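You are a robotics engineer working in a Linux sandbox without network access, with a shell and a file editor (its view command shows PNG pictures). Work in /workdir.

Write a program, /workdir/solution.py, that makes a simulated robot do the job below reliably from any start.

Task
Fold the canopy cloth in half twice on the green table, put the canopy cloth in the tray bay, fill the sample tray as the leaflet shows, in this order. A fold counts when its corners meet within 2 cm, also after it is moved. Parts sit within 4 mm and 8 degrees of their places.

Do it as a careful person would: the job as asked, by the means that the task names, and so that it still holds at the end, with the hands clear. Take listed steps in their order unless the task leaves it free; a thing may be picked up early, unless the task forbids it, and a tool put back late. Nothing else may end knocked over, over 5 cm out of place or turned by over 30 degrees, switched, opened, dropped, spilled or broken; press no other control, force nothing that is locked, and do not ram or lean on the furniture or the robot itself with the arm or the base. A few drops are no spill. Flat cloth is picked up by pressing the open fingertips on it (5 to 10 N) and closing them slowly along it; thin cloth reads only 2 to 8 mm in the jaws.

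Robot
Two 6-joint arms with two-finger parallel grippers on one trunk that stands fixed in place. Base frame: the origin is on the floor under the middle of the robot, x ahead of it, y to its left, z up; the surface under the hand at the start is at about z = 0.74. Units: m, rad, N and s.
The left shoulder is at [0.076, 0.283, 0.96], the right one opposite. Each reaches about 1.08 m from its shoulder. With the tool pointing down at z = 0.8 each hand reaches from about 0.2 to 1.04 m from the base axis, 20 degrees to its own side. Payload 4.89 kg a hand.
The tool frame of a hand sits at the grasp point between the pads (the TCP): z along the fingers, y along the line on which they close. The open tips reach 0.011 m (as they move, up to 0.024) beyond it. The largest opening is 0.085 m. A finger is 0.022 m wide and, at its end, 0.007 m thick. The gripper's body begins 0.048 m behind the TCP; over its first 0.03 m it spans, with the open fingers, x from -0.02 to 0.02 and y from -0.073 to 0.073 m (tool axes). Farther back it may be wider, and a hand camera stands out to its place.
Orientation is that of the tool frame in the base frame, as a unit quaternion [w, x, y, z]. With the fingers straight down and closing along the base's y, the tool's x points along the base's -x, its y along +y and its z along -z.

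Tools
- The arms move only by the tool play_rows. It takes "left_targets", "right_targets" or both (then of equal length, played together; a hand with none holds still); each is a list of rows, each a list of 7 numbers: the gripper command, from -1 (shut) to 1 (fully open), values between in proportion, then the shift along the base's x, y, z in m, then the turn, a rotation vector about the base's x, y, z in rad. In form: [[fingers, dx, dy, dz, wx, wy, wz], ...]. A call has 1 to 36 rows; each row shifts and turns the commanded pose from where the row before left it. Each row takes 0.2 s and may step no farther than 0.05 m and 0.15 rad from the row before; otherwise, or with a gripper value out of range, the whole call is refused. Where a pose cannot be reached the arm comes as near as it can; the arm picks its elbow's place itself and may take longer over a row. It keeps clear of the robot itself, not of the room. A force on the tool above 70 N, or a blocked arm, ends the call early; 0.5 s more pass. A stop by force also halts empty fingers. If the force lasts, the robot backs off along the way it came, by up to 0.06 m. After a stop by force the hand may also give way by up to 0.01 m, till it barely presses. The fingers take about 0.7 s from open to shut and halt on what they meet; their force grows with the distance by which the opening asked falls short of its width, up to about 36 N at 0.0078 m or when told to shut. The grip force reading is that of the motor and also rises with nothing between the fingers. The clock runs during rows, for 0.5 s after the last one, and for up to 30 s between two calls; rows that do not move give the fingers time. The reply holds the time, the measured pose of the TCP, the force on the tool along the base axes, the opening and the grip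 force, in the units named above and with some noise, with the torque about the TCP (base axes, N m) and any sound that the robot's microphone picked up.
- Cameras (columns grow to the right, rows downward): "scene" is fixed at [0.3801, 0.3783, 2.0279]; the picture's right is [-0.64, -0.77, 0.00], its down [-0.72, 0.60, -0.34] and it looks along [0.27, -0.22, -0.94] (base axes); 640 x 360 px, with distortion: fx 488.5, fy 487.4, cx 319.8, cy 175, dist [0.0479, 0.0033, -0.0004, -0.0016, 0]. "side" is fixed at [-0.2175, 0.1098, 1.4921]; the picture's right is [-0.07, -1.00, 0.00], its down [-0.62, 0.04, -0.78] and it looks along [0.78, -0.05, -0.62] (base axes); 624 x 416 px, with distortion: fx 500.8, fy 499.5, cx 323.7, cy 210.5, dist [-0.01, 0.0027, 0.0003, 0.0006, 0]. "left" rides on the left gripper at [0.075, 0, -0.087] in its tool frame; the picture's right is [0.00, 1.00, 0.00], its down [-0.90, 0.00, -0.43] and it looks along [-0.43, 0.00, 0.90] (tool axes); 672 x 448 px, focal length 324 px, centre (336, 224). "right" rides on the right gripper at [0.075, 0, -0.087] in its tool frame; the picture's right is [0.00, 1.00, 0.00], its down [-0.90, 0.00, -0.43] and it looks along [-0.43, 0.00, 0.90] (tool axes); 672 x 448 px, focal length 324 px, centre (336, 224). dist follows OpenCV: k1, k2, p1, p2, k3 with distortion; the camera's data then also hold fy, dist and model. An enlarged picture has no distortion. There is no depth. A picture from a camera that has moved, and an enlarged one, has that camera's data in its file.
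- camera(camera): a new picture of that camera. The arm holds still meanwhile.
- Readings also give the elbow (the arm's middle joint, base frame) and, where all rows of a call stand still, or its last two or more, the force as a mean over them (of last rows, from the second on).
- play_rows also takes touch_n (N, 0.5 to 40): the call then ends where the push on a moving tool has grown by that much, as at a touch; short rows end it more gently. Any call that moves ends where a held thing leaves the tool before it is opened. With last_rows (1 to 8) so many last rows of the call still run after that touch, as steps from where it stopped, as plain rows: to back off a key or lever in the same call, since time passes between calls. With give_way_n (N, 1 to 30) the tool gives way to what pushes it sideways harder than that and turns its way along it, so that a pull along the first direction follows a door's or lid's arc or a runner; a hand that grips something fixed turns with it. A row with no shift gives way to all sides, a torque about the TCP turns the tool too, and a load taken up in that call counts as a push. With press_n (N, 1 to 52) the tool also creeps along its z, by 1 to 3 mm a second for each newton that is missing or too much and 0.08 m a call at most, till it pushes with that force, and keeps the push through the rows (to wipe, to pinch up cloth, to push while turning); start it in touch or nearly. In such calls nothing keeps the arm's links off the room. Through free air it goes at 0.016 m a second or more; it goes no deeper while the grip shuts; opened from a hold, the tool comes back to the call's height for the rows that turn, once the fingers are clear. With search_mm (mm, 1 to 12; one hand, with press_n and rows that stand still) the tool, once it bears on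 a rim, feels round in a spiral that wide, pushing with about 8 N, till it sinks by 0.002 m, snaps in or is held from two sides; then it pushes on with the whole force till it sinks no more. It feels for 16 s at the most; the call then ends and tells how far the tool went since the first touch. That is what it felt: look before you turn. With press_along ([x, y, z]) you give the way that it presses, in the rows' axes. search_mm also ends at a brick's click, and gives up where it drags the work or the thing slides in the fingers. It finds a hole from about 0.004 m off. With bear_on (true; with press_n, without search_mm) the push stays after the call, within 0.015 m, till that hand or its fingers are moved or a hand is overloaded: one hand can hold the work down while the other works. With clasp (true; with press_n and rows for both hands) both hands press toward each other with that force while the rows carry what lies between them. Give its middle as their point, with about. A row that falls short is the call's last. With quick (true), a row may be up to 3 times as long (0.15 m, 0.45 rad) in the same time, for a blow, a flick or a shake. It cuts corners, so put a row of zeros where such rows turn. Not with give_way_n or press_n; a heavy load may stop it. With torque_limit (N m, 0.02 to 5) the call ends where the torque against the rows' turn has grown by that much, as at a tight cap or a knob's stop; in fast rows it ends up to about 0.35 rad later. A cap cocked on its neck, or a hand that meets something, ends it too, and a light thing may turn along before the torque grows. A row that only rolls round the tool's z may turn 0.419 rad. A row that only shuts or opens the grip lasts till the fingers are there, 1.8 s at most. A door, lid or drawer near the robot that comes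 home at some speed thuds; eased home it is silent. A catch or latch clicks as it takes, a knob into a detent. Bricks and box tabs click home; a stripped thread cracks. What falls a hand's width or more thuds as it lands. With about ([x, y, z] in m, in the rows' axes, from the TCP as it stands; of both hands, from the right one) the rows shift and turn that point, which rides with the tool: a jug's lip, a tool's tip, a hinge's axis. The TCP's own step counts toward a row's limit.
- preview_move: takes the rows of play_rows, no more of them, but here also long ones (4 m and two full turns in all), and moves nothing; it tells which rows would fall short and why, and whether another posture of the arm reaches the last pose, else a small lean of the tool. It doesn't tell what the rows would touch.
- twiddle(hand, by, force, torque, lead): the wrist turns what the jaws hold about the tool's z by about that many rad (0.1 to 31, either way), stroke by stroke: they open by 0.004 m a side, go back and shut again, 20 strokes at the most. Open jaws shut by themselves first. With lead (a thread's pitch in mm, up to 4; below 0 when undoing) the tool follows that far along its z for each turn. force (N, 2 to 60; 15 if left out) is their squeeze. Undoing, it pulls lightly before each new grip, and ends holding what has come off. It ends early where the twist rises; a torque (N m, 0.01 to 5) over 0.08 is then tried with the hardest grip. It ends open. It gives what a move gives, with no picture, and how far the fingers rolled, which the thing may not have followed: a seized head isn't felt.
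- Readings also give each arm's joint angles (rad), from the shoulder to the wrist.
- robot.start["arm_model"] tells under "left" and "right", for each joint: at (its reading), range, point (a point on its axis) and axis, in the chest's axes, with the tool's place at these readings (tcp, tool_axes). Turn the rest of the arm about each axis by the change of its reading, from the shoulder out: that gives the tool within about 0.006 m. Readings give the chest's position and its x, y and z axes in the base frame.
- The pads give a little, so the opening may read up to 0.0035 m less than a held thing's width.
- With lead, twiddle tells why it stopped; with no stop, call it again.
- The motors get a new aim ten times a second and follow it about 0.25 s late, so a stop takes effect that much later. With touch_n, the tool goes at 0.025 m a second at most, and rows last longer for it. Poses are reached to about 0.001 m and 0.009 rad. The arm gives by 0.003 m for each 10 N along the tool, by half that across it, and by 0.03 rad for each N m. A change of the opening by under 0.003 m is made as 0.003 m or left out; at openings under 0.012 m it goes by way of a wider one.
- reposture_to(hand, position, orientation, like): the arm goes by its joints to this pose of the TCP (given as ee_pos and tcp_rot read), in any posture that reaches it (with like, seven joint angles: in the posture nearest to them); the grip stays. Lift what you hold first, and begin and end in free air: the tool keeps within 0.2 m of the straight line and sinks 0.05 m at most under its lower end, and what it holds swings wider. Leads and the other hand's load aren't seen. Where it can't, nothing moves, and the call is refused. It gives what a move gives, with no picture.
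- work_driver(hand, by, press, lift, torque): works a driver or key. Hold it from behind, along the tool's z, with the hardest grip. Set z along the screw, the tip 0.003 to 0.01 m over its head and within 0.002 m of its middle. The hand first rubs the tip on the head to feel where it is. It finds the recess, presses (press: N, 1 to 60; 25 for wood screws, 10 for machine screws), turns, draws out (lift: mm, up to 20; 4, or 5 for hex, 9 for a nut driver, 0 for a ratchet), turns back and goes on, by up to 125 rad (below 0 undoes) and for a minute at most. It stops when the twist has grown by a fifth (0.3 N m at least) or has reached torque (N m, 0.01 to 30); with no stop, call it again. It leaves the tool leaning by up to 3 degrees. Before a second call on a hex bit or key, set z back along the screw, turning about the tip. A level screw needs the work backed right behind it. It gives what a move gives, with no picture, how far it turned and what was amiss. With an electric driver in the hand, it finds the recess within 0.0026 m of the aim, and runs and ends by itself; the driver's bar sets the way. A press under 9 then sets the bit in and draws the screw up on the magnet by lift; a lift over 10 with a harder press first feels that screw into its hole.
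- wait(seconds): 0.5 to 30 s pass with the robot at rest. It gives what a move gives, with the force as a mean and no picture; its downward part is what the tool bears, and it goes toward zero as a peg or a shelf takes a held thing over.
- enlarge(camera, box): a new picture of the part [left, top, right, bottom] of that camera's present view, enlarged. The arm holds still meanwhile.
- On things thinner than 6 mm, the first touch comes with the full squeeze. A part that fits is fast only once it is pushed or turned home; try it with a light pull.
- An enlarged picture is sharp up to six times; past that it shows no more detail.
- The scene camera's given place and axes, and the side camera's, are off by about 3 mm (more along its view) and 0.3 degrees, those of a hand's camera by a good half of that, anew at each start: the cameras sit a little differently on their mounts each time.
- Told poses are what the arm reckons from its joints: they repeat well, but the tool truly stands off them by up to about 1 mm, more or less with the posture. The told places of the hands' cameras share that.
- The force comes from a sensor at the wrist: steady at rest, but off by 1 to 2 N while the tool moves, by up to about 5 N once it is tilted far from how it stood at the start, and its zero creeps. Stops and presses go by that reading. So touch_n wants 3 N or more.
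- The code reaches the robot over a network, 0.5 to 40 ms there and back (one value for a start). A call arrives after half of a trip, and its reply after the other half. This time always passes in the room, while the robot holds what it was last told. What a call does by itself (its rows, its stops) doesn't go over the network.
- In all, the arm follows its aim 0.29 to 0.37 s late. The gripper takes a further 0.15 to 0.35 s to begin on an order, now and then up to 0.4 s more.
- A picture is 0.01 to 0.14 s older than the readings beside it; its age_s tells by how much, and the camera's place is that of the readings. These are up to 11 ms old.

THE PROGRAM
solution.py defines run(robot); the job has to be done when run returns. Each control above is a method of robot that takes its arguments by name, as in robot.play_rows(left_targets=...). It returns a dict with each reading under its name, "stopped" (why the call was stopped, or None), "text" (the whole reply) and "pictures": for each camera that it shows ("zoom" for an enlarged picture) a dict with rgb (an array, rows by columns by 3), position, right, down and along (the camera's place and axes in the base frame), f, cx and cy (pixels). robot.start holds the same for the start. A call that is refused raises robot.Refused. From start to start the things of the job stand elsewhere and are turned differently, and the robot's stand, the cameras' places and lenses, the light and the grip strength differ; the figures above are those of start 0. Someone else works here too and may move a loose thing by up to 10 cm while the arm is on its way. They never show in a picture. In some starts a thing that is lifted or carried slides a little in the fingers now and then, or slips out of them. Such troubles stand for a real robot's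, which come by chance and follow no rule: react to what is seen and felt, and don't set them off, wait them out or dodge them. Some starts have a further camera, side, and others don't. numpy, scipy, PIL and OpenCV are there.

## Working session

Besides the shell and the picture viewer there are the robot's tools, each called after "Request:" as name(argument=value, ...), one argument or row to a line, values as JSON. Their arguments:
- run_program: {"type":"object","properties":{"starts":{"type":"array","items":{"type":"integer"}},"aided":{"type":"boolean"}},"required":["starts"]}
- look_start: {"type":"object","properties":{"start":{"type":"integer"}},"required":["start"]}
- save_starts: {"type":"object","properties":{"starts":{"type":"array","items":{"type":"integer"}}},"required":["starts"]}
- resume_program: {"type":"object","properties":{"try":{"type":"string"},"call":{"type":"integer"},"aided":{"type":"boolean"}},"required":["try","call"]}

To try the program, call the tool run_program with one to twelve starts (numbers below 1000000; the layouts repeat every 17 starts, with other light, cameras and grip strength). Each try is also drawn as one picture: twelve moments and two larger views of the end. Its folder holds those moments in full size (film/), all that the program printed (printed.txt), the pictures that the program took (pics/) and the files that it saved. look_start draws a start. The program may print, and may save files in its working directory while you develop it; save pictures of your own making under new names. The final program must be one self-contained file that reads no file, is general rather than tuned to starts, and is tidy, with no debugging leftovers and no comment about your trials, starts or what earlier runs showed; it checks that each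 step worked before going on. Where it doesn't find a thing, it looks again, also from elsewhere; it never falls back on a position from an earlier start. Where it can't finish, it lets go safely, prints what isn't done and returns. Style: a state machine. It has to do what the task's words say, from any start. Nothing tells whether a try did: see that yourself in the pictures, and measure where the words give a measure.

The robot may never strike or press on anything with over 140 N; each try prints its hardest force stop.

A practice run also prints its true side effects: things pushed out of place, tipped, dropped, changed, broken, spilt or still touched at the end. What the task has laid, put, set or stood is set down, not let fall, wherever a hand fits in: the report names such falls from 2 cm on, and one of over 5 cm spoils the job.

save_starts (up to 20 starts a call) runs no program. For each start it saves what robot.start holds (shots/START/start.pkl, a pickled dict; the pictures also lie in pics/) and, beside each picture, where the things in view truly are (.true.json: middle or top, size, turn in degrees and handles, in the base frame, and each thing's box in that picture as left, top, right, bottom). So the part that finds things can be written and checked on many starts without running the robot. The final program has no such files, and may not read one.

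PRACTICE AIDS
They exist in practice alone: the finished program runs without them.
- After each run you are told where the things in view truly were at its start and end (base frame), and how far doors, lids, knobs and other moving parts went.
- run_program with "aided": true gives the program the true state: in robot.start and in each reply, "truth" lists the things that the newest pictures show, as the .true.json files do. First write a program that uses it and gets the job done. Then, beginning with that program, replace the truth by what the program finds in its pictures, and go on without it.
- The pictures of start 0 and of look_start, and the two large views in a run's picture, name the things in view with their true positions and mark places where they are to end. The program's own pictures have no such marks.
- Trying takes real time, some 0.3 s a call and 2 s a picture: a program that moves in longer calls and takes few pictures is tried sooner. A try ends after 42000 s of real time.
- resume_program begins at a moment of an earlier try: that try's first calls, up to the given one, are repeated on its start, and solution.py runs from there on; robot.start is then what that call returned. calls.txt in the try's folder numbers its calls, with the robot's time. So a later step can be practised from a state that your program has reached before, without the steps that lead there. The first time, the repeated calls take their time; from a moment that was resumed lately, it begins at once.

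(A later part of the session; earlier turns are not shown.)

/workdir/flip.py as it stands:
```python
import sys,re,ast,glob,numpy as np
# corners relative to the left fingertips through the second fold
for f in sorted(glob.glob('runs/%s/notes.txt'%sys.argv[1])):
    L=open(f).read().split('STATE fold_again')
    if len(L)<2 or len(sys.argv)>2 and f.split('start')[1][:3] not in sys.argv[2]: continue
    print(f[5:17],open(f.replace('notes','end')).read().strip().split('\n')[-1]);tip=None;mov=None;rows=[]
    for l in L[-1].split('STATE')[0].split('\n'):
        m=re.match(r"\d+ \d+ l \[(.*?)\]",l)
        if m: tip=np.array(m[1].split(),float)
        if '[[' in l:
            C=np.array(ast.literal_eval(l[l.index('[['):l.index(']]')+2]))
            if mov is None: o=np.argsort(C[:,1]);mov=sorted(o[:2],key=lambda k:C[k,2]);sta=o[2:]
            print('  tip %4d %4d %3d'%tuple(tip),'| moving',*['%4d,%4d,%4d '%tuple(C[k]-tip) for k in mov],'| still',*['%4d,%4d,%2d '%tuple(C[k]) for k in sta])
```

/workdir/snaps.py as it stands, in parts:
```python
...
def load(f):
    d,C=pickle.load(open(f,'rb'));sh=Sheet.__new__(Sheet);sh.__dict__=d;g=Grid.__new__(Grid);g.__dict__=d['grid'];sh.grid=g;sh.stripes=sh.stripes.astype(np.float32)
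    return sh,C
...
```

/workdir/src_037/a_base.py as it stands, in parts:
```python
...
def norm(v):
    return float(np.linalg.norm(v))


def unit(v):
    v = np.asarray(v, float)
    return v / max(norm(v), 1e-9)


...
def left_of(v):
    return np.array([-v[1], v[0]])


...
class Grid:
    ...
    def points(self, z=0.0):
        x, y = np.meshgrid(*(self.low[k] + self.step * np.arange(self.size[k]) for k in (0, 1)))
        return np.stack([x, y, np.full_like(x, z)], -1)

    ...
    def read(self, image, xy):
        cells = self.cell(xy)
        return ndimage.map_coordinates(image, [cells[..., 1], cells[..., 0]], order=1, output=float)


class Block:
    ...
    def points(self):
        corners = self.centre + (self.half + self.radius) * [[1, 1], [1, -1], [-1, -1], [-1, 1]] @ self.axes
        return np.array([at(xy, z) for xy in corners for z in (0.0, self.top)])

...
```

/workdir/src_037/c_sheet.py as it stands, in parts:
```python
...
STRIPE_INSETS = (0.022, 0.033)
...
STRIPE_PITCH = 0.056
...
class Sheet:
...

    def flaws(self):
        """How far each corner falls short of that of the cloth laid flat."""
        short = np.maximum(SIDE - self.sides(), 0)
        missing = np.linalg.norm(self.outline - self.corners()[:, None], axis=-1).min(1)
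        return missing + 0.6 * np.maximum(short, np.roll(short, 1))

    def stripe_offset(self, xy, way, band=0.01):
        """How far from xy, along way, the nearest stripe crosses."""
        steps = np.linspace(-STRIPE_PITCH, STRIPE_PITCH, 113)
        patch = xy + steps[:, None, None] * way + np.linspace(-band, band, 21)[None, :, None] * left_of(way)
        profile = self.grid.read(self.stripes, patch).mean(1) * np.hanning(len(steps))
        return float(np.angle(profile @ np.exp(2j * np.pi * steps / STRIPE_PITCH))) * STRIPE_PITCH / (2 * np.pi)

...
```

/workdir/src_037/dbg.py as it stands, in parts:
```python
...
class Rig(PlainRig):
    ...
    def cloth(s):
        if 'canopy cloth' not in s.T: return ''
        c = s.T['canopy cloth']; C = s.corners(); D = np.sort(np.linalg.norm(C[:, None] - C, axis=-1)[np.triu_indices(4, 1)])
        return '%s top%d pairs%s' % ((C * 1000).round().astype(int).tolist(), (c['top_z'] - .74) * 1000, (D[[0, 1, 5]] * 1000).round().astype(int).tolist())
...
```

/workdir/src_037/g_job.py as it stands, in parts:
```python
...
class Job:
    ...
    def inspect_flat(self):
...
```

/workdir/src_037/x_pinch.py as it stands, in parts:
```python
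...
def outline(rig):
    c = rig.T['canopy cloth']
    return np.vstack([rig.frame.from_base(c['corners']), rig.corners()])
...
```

View /workdir/tmp/a.png

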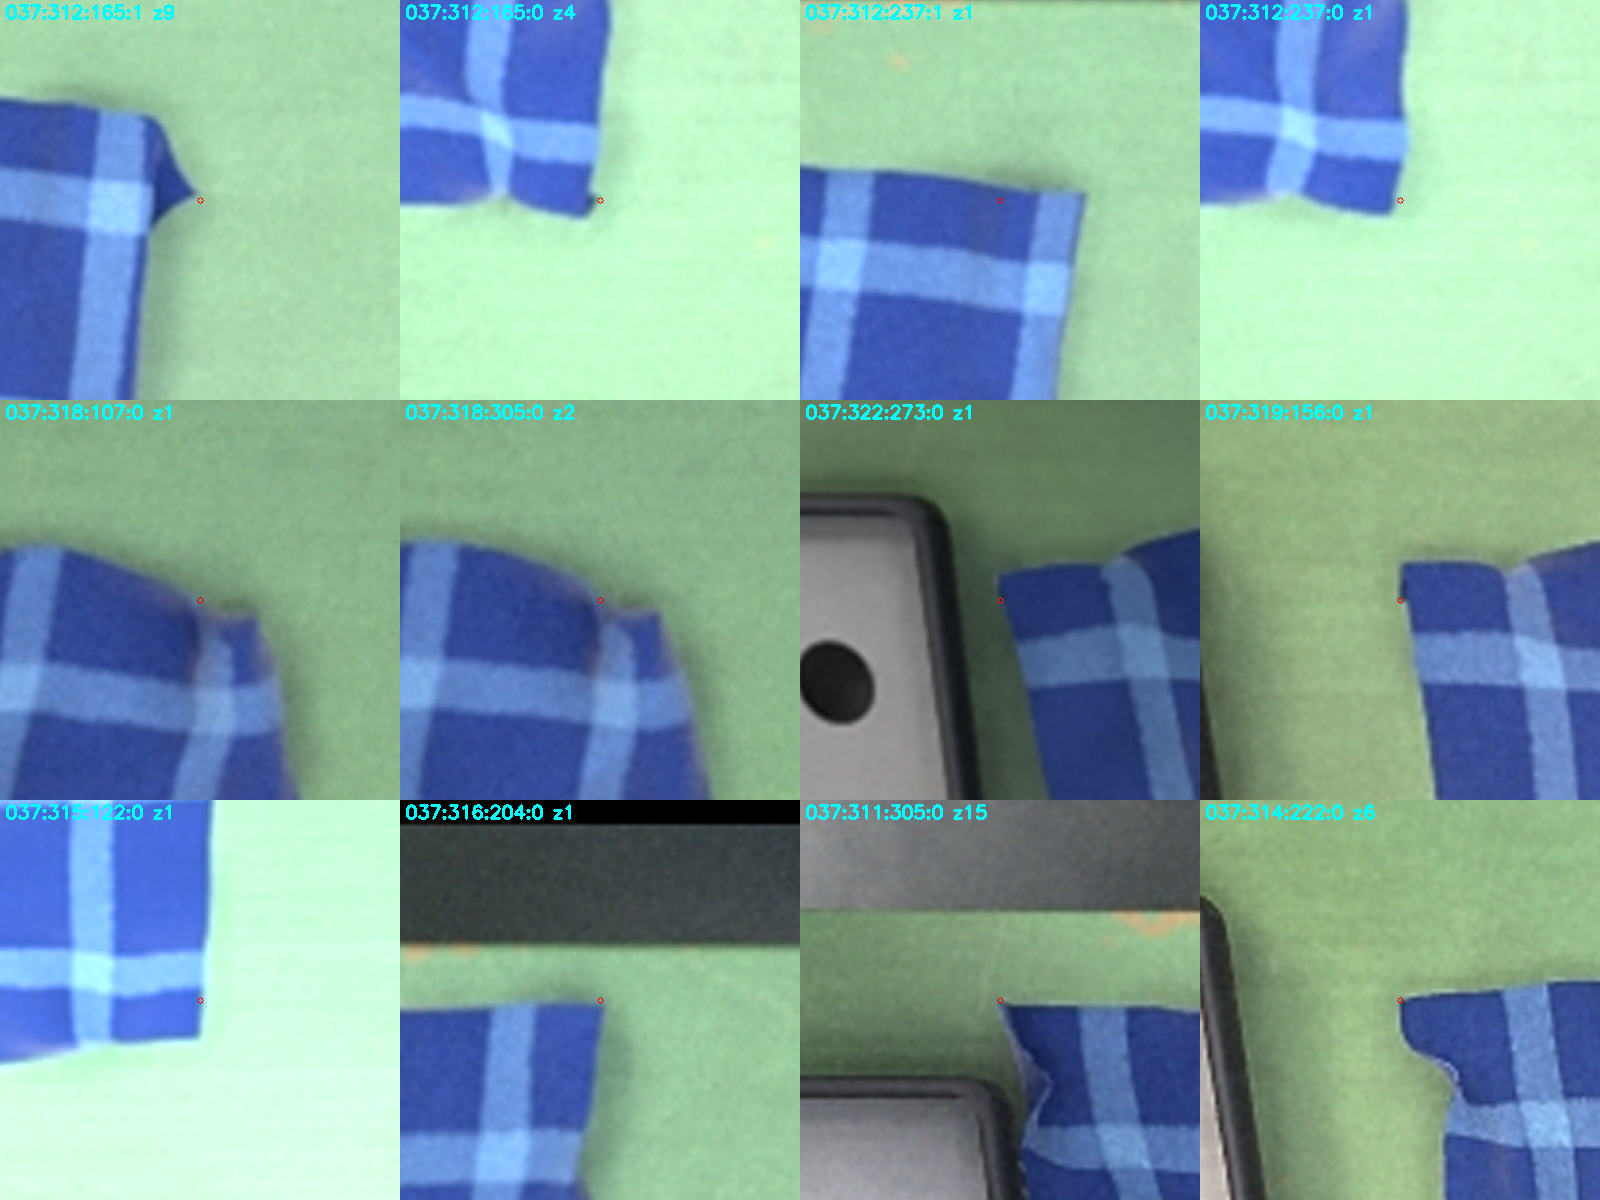

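```bash
cd /workdir
python3 - <<'E'
p='src/c_sheet.py';s=open(p).read()
a=s.index('    def flaws(self):');b=s.index('    def stripe_offset')
s=s[:b]+'''    def _first_stripe(self, a, b):
        """For the side from a to b: a function that gives how far the nearest stripe along it lies within some points."""
        along, steps = unit(b - a), np.arange(-0.02, 0.11, 0.001)
        marks = np.arange(0.0, norm(b - a), 0.002)
        patch = a + marks[:, None, None] * along + steps[:, None] * left_of(along)
        stripes, within = self.grid.read(self.stripes, patch), self.grid.read(self.depth, patch) > 0.002
        ridges = (stripes[:, 11:-11] - np.maximum(stripes[:, 22:], stripes[:, :-22])) * (within[:, 22:] & within[:, :-22])
        waves = np.maximum(ridges, 0) ** 2 * np.interp(steps[11:-11], [0.04, 0.07], [1.0, 0.3])
        waves = ndimage.gaussian_filter1d(waves @ np.exp(2j * np.pi * (steps[11:-11] - 0.014) / STRIPE_PITCH), 4)
        turns = np.unwrap(np.angle(waves)) / (2 * np.pi)
        line = 0.014 + STRIPE_PITCH * (turns - np.round(np.median(turns)))
        return lambda xy: np.interp((xy - a) @ along, marks, line) - (xy - a) @ left_of(along)

    def insets(self, points):
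        """By the stripes, how far these points lie within the near, right, far and left edges of the flat cloth."""
        corners = self.corners()
        sides = [self._first_stripe(a, b) for a, b in zip(corners, np.roll(corners, -1, 0))]
        margins = [np.percentile(side(self.outline[np.abs(side(self.outline) - side(a + 0.5 * (b - a))) < 0.015]), 75)
                   for side, a, b in zip(sides, corners, np.roll(corners, -1, 0))]
        return np.array([STRIPE_INSETS[int(margins[k] > margins[k - 2])] - side(points) for k, side in enumerate(sides)])

'''+s[b:]
open(p,'w').write(s)
E
cat > t41.py <<'E'
from snaps import *
R=[]
for f in sorted(glob.glob('runs/03[17]*/snap_*inspect_flat.pkl')):
    sh,C=load(f)
    if not sh.found or sh.area<.86*.28**2: continue
    sh.depth=cv2.distanceTransform(sh.mask.astype(np.uint8),cv2.DIST_L2,5)*.001
    I=sh.insets(sh.outline);Q=sh.corners();T=sh.insets(C[:,:2])
    line=[]
    for k in range(4):
        j=np.linalg.norm(C[:,:2]-Q[k],axis=1).argmin()
        d=np.hypot(np.maximum(I[k],0),np.maximum(I[k-1],0)).min();t=np.hypot(T[k,j],T[k-1,j])
        R.append((d*1000,t*1000,C[j,2]*1000,T[k,j]*1000,T[k-1,j]*1000,'smooth' in f));line.append('%2d/%2d z%-2d'%R[-1][:3])
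    med=[np.median(I[k][I.argmin(0)==k])*1000 for k in range(4)]
    if '037' in f and '318' not in f: print(f[14:17],f.split('snap_')[1][:9],*line,np.round(med))
R=np.array(R)
for lo,hi in ((0,2),(2,3),(3,4),(4,5),(5,6),(6,8),(8,10),(10,14),(14,99)):
    m=(R[:,0]>=lo)&(R[:,0]<hi)
    if m.any(): print(lo,hi,m.sum(),np.percentile(R[m,1],[0,25,50,75,90,100]).round())
E
python3 t41.py
```

```text
309 070_sprea  1/ 1 z5   4/ 2 z1  12/10 z3   4/ 2 z3  [ 1. -0.  5. -0.]
309 116_smoot  0/ 2 z5   3/ 1 z1   3/ 2 z5   3/ 1 z4  [ 0. -0.  2.  0.]
311 184_sprea 10/ 9 z1  13/22 z16  3/ 1 z2   5/ 3 z1  [1. 0. 2. 1.]
311 234_smoot  4/ 2 z1  17/20 z19  2/ 2 z3   3/ 2 z1  [ 1. -1.  1.  0.]
311 255_sprea  3/ 2 z1   8/ 8 z15  5/ 4 z1   3/ 2 z1  [ 1. -1.  4.  0.]
311 305_smoot  3/ 1 z1  10/11 z15  3/ 1 z1   3/ 3 z1  [1. 0. 2. 0.]
312 165_sprea 21/22 z9   2/ 0 z1   3/ 1 z5  14/15 z4  [ 0.  0.  4. 12.]
312 215_smoot 26/24 z1   1/ 0 z1   2/ 0 z4  13/19 z1  [ 0.  0.  3. 14.]
312 237_sprea 18/38 z1  11/10 z1  13/14 z3  10/18 z1  [ 0. 11.  5.  7.]
312 287_smoot 30/51 z1   1/ 1 z1   3/ 4 z3  12/19 z1  [-0.  0.  4. 17.]
312 309_sprea 25/47 z1   1/ 0 z1   2/ 4 z3  12/15 z1  [-0.  0.  4. 17.]
312 359_smoot 28/51 z1   1/ 1 z1   2/ 3 z2  12/20 z1  [-0.  0.  4. 17.]
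312 381_sprea 27/49 z1   1/ 0 z1   2/ 2 z2  12/20 z1  [-0.  0.  6. 17.]
312 431_smoot 20/43 z1  11/ 9 z1  12/12 z2  10/21 z1  [-0. 11.  4.  7.]
312 453_sprea 16/37 z1  12/10 z1  13/13 z2  14/26 z1  [-0. 11.  5. 11.]
312 507_smoot 17/39 z1  11/10 z1  12/13 z2  12/24 z1  [-0. 11.  4.  8.]
313 070_sprea  4/ 3 z7   2/ 1 z9   9/ 6 z1   7/ 8 z4  [1. 0. 5. 0.]
313 112_smoot  3/ 2 z7   2/ 0 z7   3/ 1 z1   8/ 7 z1  [0. 0. 3. 1.]
314 145_sprea  7/ 4 z2  17/17 z1   8/ 9 z7   8/11 z9  [0. 1. 7. 1.]
314 172_sprea 11/ 8 z1   8/ 7 z7   6/ 9 z11  4/ 2 z5  [1. 2. 2. 0.]
314 222_smoot  4/ 1 z1   7/ 6 z6   1/ 2 z9   2/ 0 z4  [0. 0. 1. 0.]
315 072_sprea  4/ 1 z6   3/ 2 z8  19/17 z2  11/21 z1  [0. 0. 5. 0.]
315 122_smoot  3/ 0 z6   2/ 0 z7   5/ 3 z1  12/22 z1  [0. 0. 3. 1.]
316 082_sprea 12/ 9 z1   8/ 7 z15  4/ 4 z3   6/ 7 z2  [1. 1. 4. 0.]
316 136_smoot  8/ 4 z4   4/ 3 z11  3/ 1 z2   3/ 2 z2  [1. 0. 2. 0.]
316 158_sprea  9/ 5 z2   4/ 3 z11  1/ 1 z4   3/ 1 z1  [-0.  0.  1.  0.]
316 204_smoot 10/ 9 z1   1/ 0 z10  2/ 1 z1   3/ 2 z1  [0. 0. 0. 0.]
317 076_sprea 12/16 z6   5/ 4 z11 12/15 z6  13/20 z1  [1. 0. 3. 1.]
317 130_smoot  7/ 6 z12  2/ 1 z8   4/ 9 z12 12/21 z1  [1. 0. 0. 1.]
317 152_sprea  6/ 5 z12  2/ 1 z8   6/ 9 z9  10/ 7 z1  [ 1.  0.  4. -0.]
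317 202_smoot  5/ 4 z12  1/ 0 z8   3/ 6 z8   8/ 5 z1  [ 0. -0.  3.  0.]
319 110_sprea  2/ 0 z2  11/ 8 z1   3/ 5 z9   7/13 z15 [0. 0. 1. 1.]
319 156_smoot  1/ 1 z2  12/19 z1   2/ 4 z9   2/ 5 z13 [0. 0. 0. 0.]
320 178_sprea  4/ 2 z1   9/14 z21  4/ 3 z4   5/ 4 z5  [0. 6. 6. 1.]
320 232_smoot  2/ 1 z1   1/ 7 z13  1/ 2 z3   2/ 1 z5  [0. 1. 2. 1.]
322 223_sprea  4/ 3 z1  11/ 9 z1   6/ 6 z1   3/ 2 z2  [1. 1. 3. 0.]
322 273_smoot  2/ 1 z1  11/17 z1   2/ 1 z1   2/ 2 z2  [0. 0. 2. 0.]
0 2 52 [ 0.  1.  2.  2.  3. 12.]
2 3 66 [0. 1. 2. 3. 4. 6.]
3 4 70 [0. 2. 2. 4. 5. 6.]
4 5 73 [1. 2. 3. 4. 6. 9.]
5 6 21 [1. 3. 4. 5. 7. 8.]
6 8 25 [ 2.  5.  7.  8. 10. 13.]
8 10 31 [ 5.  7.  8.  9. 11. 19.]
10 14 64 [ 7. 10. 13. 20. 22. 26.]
14 99 50 [ 14.  20.  38.  44.  52. 100.]
```

```bash
cd /workdir && wc -l src/*.py && cat build.sh
```

```text
   491 src/a_base.py
   261 src/b_scene.py
   187 src/c_sheet.py
   608 src/d_cloth.py
   130 src/dbg.py
   310 src/e_parts.py
   376 src/f_fill.py
   320 src/g_job.py
    37 src/x_carry.py
    17 src/x_drop.py
     2 src/x_exp.py
    10 src/x_look.py
     9 src/x_parts.py
    73 src/x_pinch.py
     2 src/x_res.py
    21 src/x_spread.py
  2854 total
#!/bin/bash
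# build.sh a b c -> solution.py ; stdin appended if "-" is given
cd /workdir/src; cat "$@" > /workdir/solution.py; python3 -m py_compile /workdir/solution.py
```

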